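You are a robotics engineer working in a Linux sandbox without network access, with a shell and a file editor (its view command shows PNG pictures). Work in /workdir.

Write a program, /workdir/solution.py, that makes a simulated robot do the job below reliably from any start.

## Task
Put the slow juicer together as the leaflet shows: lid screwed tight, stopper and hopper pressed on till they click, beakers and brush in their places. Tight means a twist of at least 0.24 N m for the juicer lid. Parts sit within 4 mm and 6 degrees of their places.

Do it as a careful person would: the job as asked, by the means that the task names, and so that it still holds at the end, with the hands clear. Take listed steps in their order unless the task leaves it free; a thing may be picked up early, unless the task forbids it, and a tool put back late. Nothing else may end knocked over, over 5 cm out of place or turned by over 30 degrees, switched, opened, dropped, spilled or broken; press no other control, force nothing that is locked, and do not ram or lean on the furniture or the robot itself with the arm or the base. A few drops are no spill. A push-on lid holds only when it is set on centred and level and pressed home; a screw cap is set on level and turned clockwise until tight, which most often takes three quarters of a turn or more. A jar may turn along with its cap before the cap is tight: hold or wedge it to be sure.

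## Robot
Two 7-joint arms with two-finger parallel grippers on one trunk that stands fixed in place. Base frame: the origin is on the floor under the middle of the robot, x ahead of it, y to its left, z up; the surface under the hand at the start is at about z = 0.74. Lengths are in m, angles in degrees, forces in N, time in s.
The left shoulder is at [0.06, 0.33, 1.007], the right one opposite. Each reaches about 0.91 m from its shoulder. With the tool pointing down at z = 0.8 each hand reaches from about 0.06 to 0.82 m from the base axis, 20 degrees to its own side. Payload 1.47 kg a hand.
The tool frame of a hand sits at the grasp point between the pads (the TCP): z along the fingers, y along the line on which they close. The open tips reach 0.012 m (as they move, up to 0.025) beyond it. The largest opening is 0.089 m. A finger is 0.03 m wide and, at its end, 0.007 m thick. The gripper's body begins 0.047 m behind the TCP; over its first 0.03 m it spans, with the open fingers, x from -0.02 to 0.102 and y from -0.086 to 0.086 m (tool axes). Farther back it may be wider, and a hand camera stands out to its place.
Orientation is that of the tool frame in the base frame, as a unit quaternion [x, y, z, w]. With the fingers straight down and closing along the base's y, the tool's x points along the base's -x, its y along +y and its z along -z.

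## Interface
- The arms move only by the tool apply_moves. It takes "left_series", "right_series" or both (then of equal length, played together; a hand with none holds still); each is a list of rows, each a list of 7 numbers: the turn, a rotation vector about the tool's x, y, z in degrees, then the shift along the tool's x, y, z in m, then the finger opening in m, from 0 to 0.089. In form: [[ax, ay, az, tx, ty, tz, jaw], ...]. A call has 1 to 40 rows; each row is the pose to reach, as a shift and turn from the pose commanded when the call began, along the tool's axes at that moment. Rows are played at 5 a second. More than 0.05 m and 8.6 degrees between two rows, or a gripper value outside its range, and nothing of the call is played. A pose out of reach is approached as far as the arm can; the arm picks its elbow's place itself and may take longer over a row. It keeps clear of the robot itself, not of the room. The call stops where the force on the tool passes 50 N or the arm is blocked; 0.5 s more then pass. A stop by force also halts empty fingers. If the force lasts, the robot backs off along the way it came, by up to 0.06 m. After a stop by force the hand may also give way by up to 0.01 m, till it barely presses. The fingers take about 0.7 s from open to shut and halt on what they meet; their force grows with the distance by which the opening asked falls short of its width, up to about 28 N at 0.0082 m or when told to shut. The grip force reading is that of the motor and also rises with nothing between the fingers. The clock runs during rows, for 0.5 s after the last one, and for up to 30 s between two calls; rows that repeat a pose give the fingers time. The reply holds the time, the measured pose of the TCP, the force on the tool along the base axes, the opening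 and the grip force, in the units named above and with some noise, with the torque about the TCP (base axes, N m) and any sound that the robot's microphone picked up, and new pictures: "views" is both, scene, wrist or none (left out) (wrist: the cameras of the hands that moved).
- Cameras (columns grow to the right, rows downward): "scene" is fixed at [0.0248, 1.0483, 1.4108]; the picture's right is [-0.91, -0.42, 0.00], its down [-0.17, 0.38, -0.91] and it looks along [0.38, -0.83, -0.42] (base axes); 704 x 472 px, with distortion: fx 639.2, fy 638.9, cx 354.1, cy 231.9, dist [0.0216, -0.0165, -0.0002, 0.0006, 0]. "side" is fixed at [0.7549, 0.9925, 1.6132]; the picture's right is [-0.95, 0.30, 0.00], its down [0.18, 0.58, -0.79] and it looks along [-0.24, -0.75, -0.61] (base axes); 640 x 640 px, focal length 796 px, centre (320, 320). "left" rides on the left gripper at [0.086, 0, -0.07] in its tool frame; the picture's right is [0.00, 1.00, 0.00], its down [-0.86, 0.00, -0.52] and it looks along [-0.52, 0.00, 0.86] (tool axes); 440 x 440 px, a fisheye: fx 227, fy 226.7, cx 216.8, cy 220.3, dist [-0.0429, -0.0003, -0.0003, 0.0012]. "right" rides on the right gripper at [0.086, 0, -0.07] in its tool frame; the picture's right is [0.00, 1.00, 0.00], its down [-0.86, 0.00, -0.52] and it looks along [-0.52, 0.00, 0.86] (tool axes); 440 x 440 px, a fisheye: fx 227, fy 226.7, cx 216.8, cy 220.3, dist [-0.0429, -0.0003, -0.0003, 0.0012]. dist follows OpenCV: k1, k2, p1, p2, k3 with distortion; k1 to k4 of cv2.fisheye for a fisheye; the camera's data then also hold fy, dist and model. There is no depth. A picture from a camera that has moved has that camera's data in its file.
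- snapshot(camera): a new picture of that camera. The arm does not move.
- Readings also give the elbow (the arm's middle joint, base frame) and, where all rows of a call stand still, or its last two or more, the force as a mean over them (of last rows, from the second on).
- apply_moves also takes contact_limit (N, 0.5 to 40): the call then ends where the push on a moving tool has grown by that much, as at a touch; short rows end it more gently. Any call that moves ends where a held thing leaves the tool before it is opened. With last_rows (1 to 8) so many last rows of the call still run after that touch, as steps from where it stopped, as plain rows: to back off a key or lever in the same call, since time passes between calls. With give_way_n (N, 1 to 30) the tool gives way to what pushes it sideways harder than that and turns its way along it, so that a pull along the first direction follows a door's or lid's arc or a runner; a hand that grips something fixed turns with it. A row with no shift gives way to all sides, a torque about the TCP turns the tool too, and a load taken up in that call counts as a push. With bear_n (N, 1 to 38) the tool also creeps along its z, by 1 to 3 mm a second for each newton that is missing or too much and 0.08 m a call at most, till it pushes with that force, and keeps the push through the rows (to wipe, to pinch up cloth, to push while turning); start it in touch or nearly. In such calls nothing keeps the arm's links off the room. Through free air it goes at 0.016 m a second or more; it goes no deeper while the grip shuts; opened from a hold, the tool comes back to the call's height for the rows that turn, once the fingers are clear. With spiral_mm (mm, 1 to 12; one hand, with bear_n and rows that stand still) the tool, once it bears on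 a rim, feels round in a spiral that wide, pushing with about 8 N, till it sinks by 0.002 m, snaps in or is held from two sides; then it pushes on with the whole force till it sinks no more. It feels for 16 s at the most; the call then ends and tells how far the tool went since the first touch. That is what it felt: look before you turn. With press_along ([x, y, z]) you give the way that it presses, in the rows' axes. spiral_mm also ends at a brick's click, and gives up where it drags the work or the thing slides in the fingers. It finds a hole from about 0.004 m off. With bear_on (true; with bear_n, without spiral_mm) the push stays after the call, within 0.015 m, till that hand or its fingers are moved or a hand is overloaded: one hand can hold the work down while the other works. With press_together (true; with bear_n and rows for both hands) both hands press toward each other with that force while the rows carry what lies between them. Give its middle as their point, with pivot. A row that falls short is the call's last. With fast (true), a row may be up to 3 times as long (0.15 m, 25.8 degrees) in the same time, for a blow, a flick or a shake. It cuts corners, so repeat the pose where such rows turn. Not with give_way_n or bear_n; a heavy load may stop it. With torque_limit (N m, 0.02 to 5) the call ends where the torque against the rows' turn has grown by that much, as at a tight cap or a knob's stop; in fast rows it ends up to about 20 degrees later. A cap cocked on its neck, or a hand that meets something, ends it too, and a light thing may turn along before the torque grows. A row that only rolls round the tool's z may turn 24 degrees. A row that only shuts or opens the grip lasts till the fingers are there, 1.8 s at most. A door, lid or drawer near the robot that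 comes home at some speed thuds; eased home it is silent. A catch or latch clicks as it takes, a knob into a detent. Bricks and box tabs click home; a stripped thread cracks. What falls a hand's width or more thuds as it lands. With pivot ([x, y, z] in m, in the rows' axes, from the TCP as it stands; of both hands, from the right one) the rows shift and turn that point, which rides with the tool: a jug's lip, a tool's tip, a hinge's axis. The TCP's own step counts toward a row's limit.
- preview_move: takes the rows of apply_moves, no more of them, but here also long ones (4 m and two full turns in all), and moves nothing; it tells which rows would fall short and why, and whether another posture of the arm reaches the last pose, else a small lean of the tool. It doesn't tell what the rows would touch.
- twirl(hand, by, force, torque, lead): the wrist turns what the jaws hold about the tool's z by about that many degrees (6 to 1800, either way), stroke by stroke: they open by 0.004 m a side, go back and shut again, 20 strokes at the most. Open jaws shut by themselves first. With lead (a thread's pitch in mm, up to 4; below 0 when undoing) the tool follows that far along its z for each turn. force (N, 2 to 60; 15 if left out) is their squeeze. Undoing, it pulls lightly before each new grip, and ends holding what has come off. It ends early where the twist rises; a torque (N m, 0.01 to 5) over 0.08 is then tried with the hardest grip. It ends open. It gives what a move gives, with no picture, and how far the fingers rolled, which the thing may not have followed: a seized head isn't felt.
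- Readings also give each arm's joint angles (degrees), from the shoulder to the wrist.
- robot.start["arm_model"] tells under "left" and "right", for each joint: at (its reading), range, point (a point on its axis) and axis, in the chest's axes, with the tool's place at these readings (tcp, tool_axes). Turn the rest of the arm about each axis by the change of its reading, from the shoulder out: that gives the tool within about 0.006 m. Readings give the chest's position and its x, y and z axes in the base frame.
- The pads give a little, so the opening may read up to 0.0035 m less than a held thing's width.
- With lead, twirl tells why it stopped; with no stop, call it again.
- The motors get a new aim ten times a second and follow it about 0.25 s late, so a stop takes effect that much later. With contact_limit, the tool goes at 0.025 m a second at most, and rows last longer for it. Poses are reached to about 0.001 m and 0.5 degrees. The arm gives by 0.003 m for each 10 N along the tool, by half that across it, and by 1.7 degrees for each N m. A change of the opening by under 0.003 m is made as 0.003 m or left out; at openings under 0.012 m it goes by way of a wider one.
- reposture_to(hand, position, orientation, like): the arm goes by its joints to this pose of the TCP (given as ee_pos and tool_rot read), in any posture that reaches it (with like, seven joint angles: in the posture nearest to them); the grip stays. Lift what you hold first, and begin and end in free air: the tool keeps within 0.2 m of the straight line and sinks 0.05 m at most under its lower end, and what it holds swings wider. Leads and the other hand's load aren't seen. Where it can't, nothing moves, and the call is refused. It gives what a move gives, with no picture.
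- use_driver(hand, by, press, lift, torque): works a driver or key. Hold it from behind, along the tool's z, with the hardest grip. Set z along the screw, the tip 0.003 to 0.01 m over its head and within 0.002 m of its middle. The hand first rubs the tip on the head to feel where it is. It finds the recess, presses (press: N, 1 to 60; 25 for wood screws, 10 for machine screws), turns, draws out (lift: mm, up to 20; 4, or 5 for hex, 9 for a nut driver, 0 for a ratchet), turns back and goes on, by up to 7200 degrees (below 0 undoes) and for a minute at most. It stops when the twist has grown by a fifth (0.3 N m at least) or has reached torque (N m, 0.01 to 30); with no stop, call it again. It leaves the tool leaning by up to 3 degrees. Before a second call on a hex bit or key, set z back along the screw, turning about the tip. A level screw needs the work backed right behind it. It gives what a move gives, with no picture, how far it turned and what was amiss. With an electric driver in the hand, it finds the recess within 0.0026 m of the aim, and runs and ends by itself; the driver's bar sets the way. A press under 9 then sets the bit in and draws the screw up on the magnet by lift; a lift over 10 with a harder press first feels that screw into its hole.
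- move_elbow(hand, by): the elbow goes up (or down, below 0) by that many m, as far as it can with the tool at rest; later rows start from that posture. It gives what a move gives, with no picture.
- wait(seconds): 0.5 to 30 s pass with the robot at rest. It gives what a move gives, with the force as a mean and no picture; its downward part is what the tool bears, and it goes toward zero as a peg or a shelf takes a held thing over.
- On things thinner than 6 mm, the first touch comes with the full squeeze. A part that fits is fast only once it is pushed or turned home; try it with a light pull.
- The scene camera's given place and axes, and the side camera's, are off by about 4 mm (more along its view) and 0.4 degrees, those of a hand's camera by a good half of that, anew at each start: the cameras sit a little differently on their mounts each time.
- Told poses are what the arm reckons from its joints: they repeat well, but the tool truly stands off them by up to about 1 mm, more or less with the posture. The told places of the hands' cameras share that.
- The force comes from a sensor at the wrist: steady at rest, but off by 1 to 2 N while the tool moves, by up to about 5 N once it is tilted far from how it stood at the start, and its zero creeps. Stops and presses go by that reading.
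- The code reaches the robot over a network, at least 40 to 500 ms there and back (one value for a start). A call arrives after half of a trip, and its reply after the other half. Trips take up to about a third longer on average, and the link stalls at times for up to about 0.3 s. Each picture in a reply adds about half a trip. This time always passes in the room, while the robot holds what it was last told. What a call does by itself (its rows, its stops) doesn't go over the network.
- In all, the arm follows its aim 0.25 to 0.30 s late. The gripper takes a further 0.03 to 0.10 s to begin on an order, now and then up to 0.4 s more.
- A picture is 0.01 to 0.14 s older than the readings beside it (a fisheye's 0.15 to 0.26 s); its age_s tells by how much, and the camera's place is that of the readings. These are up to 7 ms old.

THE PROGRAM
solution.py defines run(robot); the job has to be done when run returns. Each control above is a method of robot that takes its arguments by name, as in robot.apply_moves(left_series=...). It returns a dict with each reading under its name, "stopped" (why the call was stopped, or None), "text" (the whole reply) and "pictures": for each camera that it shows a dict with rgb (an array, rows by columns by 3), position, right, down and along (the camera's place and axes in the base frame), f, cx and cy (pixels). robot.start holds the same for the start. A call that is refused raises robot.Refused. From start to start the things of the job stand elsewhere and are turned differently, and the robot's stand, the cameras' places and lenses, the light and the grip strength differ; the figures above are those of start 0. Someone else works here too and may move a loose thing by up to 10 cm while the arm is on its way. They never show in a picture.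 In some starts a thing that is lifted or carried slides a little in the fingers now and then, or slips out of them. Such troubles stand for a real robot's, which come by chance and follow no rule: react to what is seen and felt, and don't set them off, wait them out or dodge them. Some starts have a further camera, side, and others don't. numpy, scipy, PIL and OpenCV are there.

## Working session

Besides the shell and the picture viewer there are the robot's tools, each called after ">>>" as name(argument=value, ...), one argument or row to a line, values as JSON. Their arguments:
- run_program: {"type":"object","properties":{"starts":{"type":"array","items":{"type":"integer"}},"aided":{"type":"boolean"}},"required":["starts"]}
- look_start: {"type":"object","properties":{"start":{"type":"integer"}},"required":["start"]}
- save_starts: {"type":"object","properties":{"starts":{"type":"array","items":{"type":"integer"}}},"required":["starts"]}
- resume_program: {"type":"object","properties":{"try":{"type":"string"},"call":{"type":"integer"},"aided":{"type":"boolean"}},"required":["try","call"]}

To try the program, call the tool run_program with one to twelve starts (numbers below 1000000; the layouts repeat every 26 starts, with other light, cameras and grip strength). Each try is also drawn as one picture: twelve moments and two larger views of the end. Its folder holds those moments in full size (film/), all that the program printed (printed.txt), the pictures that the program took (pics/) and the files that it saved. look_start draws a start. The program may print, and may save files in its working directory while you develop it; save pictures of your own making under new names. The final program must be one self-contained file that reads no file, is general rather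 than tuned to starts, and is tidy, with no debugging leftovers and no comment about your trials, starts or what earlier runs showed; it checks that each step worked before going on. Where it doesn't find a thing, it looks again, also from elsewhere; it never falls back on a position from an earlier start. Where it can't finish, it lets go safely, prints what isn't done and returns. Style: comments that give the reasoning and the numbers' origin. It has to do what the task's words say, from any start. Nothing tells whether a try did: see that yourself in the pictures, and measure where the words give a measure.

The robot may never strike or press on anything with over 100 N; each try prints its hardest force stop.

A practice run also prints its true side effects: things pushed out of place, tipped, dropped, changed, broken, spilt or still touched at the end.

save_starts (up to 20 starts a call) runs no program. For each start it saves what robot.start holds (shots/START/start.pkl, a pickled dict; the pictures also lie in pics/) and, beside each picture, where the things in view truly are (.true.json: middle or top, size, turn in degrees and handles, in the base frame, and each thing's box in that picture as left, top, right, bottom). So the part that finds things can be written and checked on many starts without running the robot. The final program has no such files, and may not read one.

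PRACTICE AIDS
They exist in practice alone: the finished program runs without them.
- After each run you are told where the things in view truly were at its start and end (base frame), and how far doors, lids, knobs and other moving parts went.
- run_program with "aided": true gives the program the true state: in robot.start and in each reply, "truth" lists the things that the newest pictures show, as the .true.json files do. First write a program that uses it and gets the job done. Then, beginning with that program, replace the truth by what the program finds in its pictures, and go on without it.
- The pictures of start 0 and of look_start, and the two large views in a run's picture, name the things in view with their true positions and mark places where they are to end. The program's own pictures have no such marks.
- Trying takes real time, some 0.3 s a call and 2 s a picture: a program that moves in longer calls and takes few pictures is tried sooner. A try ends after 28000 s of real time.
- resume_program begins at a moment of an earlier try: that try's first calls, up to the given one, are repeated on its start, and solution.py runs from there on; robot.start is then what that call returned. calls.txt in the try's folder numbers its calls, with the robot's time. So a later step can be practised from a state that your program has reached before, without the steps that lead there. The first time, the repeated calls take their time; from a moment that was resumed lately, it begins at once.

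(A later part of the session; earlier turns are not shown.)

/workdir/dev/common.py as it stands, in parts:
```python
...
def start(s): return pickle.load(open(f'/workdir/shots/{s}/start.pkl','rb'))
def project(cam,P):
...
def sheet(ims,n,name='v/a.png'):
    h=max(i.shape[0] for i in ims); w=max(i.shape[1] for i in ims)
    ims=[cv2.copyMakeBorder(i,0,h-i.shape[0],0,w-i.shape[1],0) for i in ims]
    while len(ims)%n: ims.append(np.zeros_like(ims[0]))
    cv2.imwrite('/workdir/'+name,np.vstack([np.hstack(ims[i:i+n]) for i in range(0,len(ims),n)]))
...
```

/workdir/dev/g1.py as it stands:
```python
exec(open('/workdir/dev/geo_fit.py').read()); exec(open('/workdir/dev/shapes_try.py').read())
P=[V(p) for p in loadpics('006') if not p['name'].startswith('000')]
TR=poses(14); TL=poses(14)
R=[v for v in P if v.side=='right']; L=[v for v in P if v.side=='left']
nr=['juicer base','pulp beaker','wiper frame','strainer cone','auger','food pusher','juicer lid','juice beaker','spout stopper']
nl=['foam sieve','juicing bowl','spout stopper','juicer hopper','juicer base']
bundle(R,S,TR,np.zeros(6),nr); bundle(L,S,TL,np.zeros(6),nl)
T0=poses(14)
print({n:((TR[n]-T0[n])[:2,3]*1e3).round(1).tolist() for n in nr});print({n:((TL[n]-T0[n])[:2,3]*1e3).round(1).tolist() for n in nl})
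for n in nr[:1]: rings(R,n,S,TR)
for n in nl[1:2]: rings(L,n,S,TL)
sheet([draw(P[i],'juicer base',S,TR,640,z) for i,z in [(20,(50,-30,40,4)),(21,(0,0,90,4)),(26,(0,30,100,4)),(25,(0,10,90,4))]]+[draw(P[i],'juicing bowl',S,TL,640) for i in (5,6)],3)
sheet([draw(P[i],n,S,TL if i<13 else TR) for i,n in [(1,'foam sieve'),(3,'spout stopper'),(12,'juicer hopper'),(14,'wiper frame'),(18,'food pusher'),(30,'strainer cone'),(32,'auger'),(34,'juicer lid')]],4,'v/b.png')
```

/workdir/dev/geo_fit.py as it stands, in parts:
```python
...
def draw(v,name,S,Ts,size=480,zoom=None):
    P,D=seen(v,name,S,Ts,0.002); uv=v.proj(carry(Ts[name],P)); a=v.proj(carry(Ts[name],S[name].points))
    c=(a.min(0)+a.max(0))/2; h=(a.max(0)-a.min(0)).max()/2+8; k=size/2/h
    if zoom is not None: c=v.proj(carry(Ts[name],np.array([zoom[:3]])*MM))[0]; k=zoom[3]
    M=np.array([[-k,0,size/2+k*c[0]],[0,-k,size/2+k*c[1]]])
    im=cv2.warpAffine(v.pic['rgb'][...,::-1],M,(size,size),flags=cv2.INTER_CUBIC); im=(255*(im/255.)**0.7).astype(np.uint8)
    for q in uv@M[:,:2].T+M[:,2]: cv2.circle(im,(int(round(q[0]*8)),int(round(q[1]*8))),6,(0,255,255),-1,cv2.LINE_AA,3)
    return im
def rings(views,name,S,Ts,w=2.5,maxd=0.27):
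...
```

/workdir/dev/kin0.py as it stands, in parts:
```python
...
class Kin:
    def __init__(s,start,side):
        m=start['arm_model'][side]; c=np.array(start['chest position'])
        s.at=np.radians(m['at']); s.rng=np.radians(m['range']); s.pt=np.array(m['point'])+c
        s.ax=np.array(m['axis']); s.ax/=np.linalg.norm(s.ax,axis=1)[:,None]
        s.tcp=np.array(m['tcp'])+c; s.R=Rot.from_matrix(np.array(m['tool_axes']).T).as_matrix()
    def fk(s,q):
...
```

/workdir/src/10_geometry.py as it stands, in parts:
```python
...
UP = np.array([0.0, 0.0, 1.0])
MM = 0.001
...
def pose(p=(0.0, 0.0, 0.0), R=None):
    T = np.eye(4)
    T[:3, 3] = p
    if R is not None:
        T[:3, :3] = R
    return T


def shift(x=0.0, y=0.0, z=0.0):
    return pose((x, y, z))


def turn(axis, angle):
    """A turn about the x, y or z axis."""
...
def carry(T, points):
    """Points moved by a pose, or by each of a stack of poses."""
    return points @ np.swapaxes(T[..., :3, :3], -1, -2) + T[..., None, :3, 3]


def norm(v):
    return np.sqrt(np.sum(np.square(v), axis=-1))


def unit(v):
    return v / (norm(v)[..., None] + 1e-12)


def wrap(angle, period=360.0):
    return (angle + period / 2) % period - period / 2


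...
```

View /workdir/v/a.png

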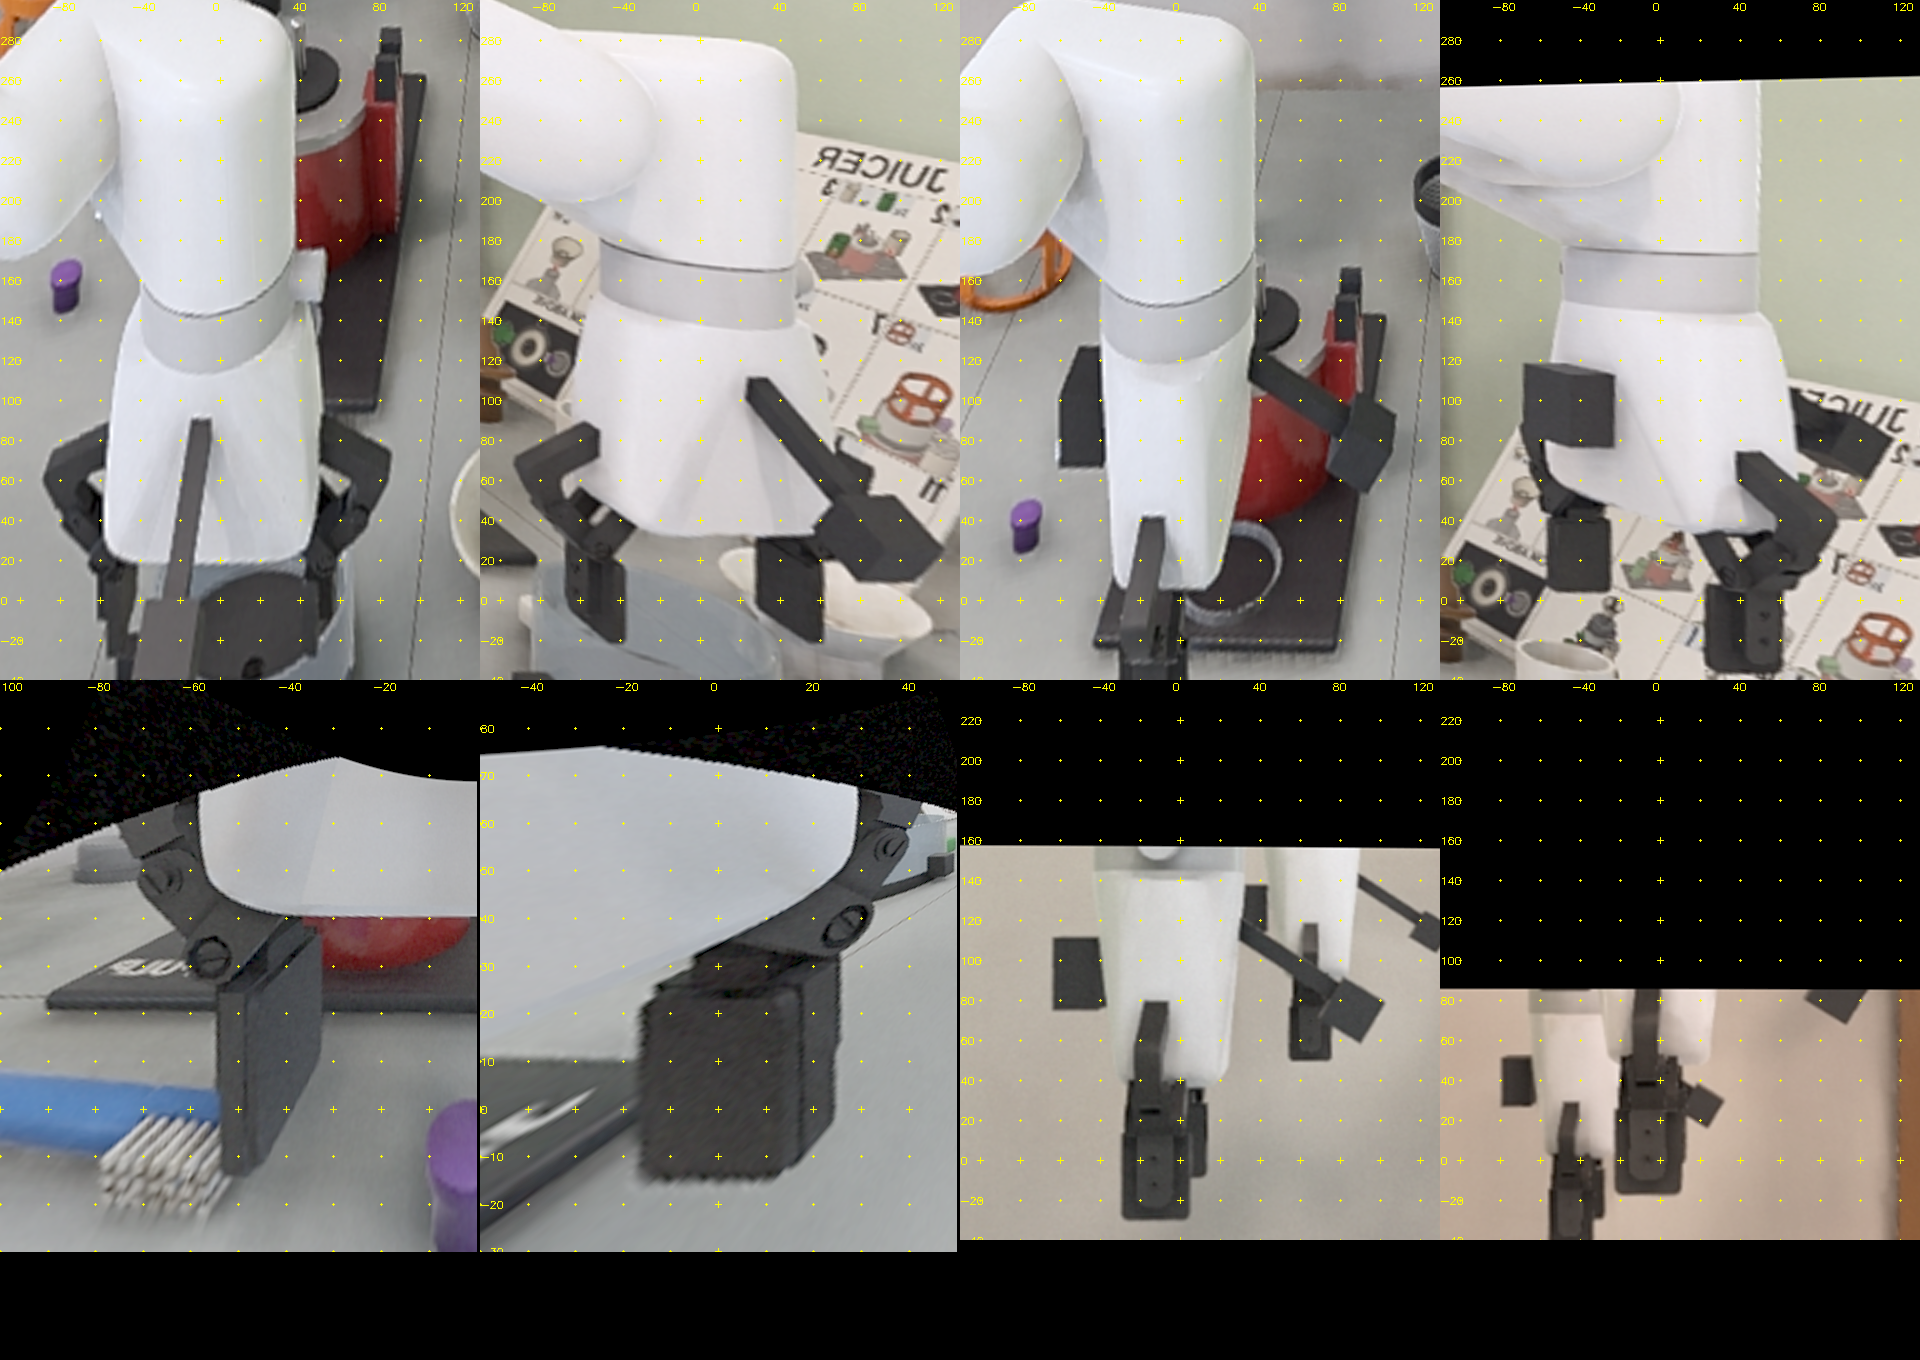

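```bash
cd /workdir
cat > src/30_body.py <<'E'


# ---------------------------------------------------------------------------
# The robot's body: kinematics, and balls that cover hand and arm
# ---------------------------------------------------------------------------

OPEN = 0.089
PAD_HALF, PAD_LENGTH = 0.016, 0.039       # a finger pad, measured in the hand's pictures
CAMERA_AT = np.array([0.086, 0.0, -0.07])
POINT_DOWN = turn("y", 180)               # fingers down, camera on the robot's side


def tip_depth(jaw):
    """How far the tips reach beyond the TCP: they swing on 55 mm links, 12 to 25 mm."""
    return np.sqrt(0.055 ** 2 - (jaw / 2 - 0.009) ** 2) - 0.030


def row_of_balls(a, b, count):
    return np.linspace(a, b, count)


def finger_balls(jaw):
    """Balls (x, y, z, radius in the tool frame) over both fingers and their links."""
    y, z = jaw / 2 / MM, tip_depth(jaw) / MM
    side = np.vstack(
        [row_of_balls((-13, y + 3.5, z - back, 3.5), (13, y + 3.5, z - back, 3.5), 5)
         for back in (3, 13, 24, 35)]
        + [row_of_balls((x, y + 6, z - 12, 4), (x, y + 10, z - 44, 8), 4) for x in (-8, 8)]
        + [row_of_balls((0, y + 18, z - 52, 9), (0, y + 33, z - 78, 9), 3)])
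    return np.vstack([side, side * [1, -1, 1, 1]]) * MM


PALM_BALLS = np.vstack(
    [row_of_balls((x, -41, -57, 12), (x, 41, -57, 12), 6) for x in (-12, 12)]
    + [row_of_balls((0, -27, -80, 31), (0, 27, -80, 31), 3),
       row_of_balls((0, -17, -112, 36), (0, 17, -112, 36), 2),
       row_of_balls((0, 0, -140, 42), (0, 0, -255, 44), 5),
       [(0, 42, -160, 14)],                                              # cable gland
       row_of_balls((-48, -10, -90, 15), (-48, 10, -90, 15), 2),         # box on the back
       row_of_balls((-48, -10, -107, 15), (-48, 10, -107, 15), 2),
       row_of_balls((45, 0, -113, 8), (70, 0, -94, 8), 3),               # camera's rod
       [(88, 0, -78, 21)]]) * MM                                         # camera


def hand_balls(jaw):
    return np.vstack([finger_balls(jaw), PALM_BALLS])


# Balls over the links, measured in the fixed cameras' pictures. Each set hangs on one
# hinge: (index of the hinge, index of the roll joint along the link, balls), a ball being
# (forward, along the hinge, along the link, radius) in mm from the hinge's point.
LINK_BALLS = (
    (1, 2, [(0, -55, 0, 68), (0, -55, 60, 62), (0, -25, 130, 62), (0, 0, 190, 56)]),
    (3, 2, [(-45, 15, -55, 58), (0, 30, 0, 62)]),
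    (3, 4, [(0, -50, 0, 58), (40, -55, 45, 50), (75, -30, 100, 52), (78, 0, 150, 48),
            (78, 0, 200, 48)]),
    (5, 4, [(0, 20, -100, 48), (0, 50, -50, 42), (0, 45, 0, 48), (0, -5, 0, 50)]),
)


class Chain:
    """Kinematics of one arm, for many postures at a time (radians, shape n x 7)."""

    def __init__(self, start, side):
        model = start["arm_model"][side]
        chest = pose(start["chest position"], np.array(start["chest axes"]).T)
        self.rest = np.radians(model["at"])
        self.low, self.high = np.radians(model["range"]).T
        self.points = carry(chest, np.array(model["point"]))
        self.axes = unit(np.array(model["axis"]) @ chest[:3, :3].T)
        tool = chest @ pose(model["tcp"], np.array(model["tool_axes"]).T)
        self.tool = pose(tool[:3, 3], Rotation.from_matrix(tool[:3, :3]).as_matrix())
        self.cross = np.array([np.cross(np.eye(3), a) for a in self.axes])
        self.shoulder = self.points[1]
        self.sense = np.sign(self.axes[0, 2])       # the left arm counts its rolls the other way

    def forward(self, q):
        """Tool poses, and a point on and the axis of each joint."""
        R, t = np.tile(np.eye(3), (len(q), 1, 1)), np.zeros((len(q), 3))
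        points, axes = np.empty((2, len(q), 7, 3))
        for i, K in enumerate(self.cross):
            points[:, i], axes[:, i] = R @ self.points[i] + t, R @ self.axes[i]
            a = (q[:, i] - self.rest[i])[:, None, None]
            R = R @ (np.eye(3) + np.sin(a) * K + (1 - np.cos(a)) * (K @ K))
            t = points[:, i] - R @ self.points[i]
        T = np.tile(np.eye(4), (len(q), 1, 1))
        T[:, :3, :3], T[:, :3, 3] = R, t
        return T @ self.tool, points, axes

    def solve(self, q, goals, swivel=None, rounds=5):
        """Postures that reach the goals from q, and whether they do.

        Without swivel the joints change as little as they can, which is how the robot
        itself follows rows. With it, the elbow leans so many radians to the arm's left.
        """
        for _ in range(rounds):
            T, points, axes = self.forward(q)
            spin = Rotation.from_matrix(goals[:, :3, :3] @ np.swapaxes(T[:, :3, :3], 1, 2))
            miss = np.hstack([goals[:, :3, 3] - T[:, :3, 3], 0.3 * spin.as_rotvec()])
            J = np.concatenate([np.cross(axes, T[:, None, :3, 3] - points), 0.3 * axes], 2)
            if swivel is not None:
                elbow, wrist = points[:, 3] - self.shoulder, points[:, 5] - self.shoulder
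                left = unit(np.cross(UP, wrist))
                across = (np.cos(swivel)[:, None] * left
                          - np.sin(swivel)[:, None] * np.cross(unit(wrist), left))
                share = np.sum(elbow * wrist, 1) / np.sum(wrist * wrist, 1)
                rate = np.cross(axes, points[:, 3:4] - points) * (np.arange(7) < 3)[:, None]
                rate -= (share[:, None, None] * np.cross(axes, points[:, 5:6] - points)
                         * (np.arange(7) < 4)[:, None])
                J = np.concatenate([J, rate @ across[:, :, None]], 2)
                miss = np.c_[miss, -np.sum(across * elbow, 1)]
            error = norm(miss)
            if error.max() < 0.05 * MM:
                break
            damping = (1e-5 + 0.1 * error ** 2)[:, None, None] * np.eye(miss.shape[1])
            step = (J @ np.linalg.solve(np.swapaxes(J, 1, 2) @ J + damping, miss[..., None]))[..., 0]
            q = q + step / np.maximum(1, np.abs(step).max(1) / 0.5)[:, None]
        return q, error < 0.7 * MM

    def postures(self, goals, swivel):
        """Elbow-up postures for the goals, with the last joint within its one turn."""
        away = goals[:, :3, 3] - 0.25 * goals[:, :3, 2] - self.shoulder
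        q = np.tile(np.radians([0.0, 25, 0, 95, 0, 60, 0]), (len(goals), 1))
        q[:, 0] = self.sense * (np.arctan2(away[:, 1], away[:, 0]) + swivel)
        q[:, 2] = -self.sense * swivel
        rest = np.swapaxes(self.forward(q)[0], 1, 2)[:, :3, :3] @ goals[:, :3, :3]
        q[:, 6] = self.sense * np.arctan2(rest[:, 1, 0] - rest[:, 0, 1], rest[:, 0, 0] + rest[:, 1, 1])
        q, reached = self.solve(q, goals, swivel, rounds=22)
        q[:, 6] = wrap(q[:, 6], 2 * np.pi)
        return q, reached & self.easy(q)

    def easy(self, q):
        """Off the joints' ends, and off the straight elbow, which lies at 23 degrees."""
        spare = np.minimum(q - self.low, self.high - q).min(-1)
        return (spare > np.radians(7)) & (q[..., 3] > np.radians(38))

    def link_balls(self, points, axes):
        """Middles (n x k x 3) and radii of the balls over the arm's links."""
        middles, radii = [], []
        for hinge, roll, balls in LINK_BALLS:
            balls = np.array(balls) * MM
            y, z = axes[:, hinge], self.sense * axes[:, roll]
            x = np.cross(y, z) * (1 if roll == 2 else -1)
            middles.append(points[:, None, hinge] + balls[:, :3] @ np.stack([x, y, z], 1))
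            radii.append(balls[:, 3])
        return np.concatenate(middles, 1), np.concatenate(radii)
E
cat > dev/g3.py <<'E'
exec(open('/workdir/dev/geo_fit.py').read()); exec(open('/workdir/src/30_body.py').read())
ims=[]
for s,cam in [(18,'side'),(22,'side'),(8,'side'),(15,'side'),(0,'scene'),(9,'scene')]:
    S=start(s); c=S['pictures'][cam]; im=c['rgb'][...,::-1].copy()
    for side in ('left','right'):
        K=Chain(S,side); T,p,a=K.forward(K.rest[None]); m,r=K.link_balls(p,a)
        hb=hand_balls(OPEN); m=np.vstack([m[0],carry(T[0],hb[:,:3])]); r=np.r_[r,hb[:,3]]
        mask=np.zeros(im.shape[:2],np.uint8)
        for x,rr in zip(m,r): cv2.circle(mask,tuple(project(c,x).round().astype(int)),int(round(c['f']*rr/((x-c['position'])@c['along']))),1,-1)
        cv2.drawContours(im,cv2.findContours(mask,cv2.RETR_LIST,cv2.CHAIN_APPROX_NONE)[0],-1,(0,0,255) if side=='left' else (255,0,0))
    ims.append(im)
sheet(ims,3)
S=start(5); K=Chain(S,'right'); T,p,a=K.forward(np.radians([[34,-27,-14,124,-6,83,-140]])); m,r=K.link_balls(p,a); i=np.argmin(m[0,:,1]-r); print(m[0,i]*1e3,r[i],m[0,i,1]-r[i])
for s in range(26):
    K=Chain(start(s),'right'); T,p,a=K.forward(K.rest[None]); m,r=K.link_balls(p,a); i=np.argmin(m[0,:,1]-r); print(s,round(m[0,i,0],2),round(m[0,i,1]-r[i],3),end='; ')
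import time
G=np.array([shift(x,y,z)@turn('z',yaw)@POINT_DOWN for x,y,z,yaw in [(.3,-.33,.81,-90),(.37,-.39,.81,-90),(.37,-.39,1.0,-90),(.5,-.42,.83,-90),(.7,-.42,.83,-90),(.59,-.03,1.0,-90),(.58,-.2,1.03,-90)]])
print()
for sw in (0,15,30,45):
    q,ok=K.postures(G,np.radians(np.full(len(G),sw))); T,p,a=K.forward(q); m,r=K.link_balls(p,a)
    print(sw); print(np.c_[np.degrees(q).round(),ok,(m[...,1]-r).min(1)*1e3].astype(int))
t=time.time(); K.postures(np.tile(G,(100,1,1)),np.full(700,.3)); print(time.time()-t)
E
python3 dev/g3.py
```

```text
[  12.57 -435.7  1285.68] 0.058 -0.4937015953662118
0 0.05 -0.487; 1 0.07 -0.465; 2 0.08 -0.475; 3 0.04 -0.489; 4 0.09 -0.483; 5 0.07 -0.46; 6 0.08 -0.491; 7 -0.0 -0.5; 8 0.06 -0.472; 9 0.03 -0.487; 10 0.08 -0.479; 11 0.08 -0.486; 12 0.09 -0.471; 13 0.06 -0.535; 14 0.02 -0.568; 15 0.06 -0.533; 16 0.05 -0.479; 17 0.02 -0.491; 18 -0.01 -0.504; 19 0.1 -0.511; 20 0.1 -0.454; 21 0.04 -0.479; 22 0.05 -0.577; 23 0.09 -0.47; 24 0.07 -0.488; 25 0.08 -0.479; 
0
[[   0  -30    0  174    0   36  -90    1 -452]
 [ -11  -12    0  160    0   32 -101    1 -451]
 [ -11  -32    0  141    0   71 -101    1 -451]
 [ -11    8    0  132    0   40 -102    1 -464]
 [  -8   43    0   78    0   59  -98    1 -475]
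 [  30   28    0   75    0   78  -61    1 -445]
 [  14   11    0   93    0   76  -76    1 -451]]
15
[[ -21  -32   28  173   23   39 -106    1 -449]
 [ 120   18 -127  159   26   36 -120    1 -406]
 [ -34  -34   19  140   11   72 -112    1 -443]
 [  49   17  -61  131   22   43 -118    1 -439]
 [   7   45  -21   78   17   60 -107    1 -452]
 [  49   30  -28   74   14   79  -68    1 -433]
 [  58   17  -51   92   13   77  -85    1 -427]]
30
[[ 142   40 -131  171   42   46 -119    1 -354]
 [ 103   31 -108  157   45   44 -134    1 -390]
 [ 126   40 -146  140   22   76 -122    1 -403]
 [  61   31  -75  129   40   50 -130    1 -424]
 [  19   50  -40   77   33   65 -115    1 -450]
 [  63   36  -51   73   27   82  -76    1 -423]
 [  72   27  -73   91   26   81  -94    1 -415]]
45
[[ 130   51 -118  169   56   56 -129    1 -362]
 [  96   45 -102  155   58   55 -143    1 -392]
 [ 111   48 -136  138   31   82 -132    1 -393]
 [  65   45  -83  128   54   60 -139    1 -421]
 [  27   58  -56   76   48   71 -122    1 -447]
 [  70   44  -67   72   40   88  -82    1 -416]
 [  75   38  -85   90   38   87 -101    1 -411]]
0.029041528701782227
```

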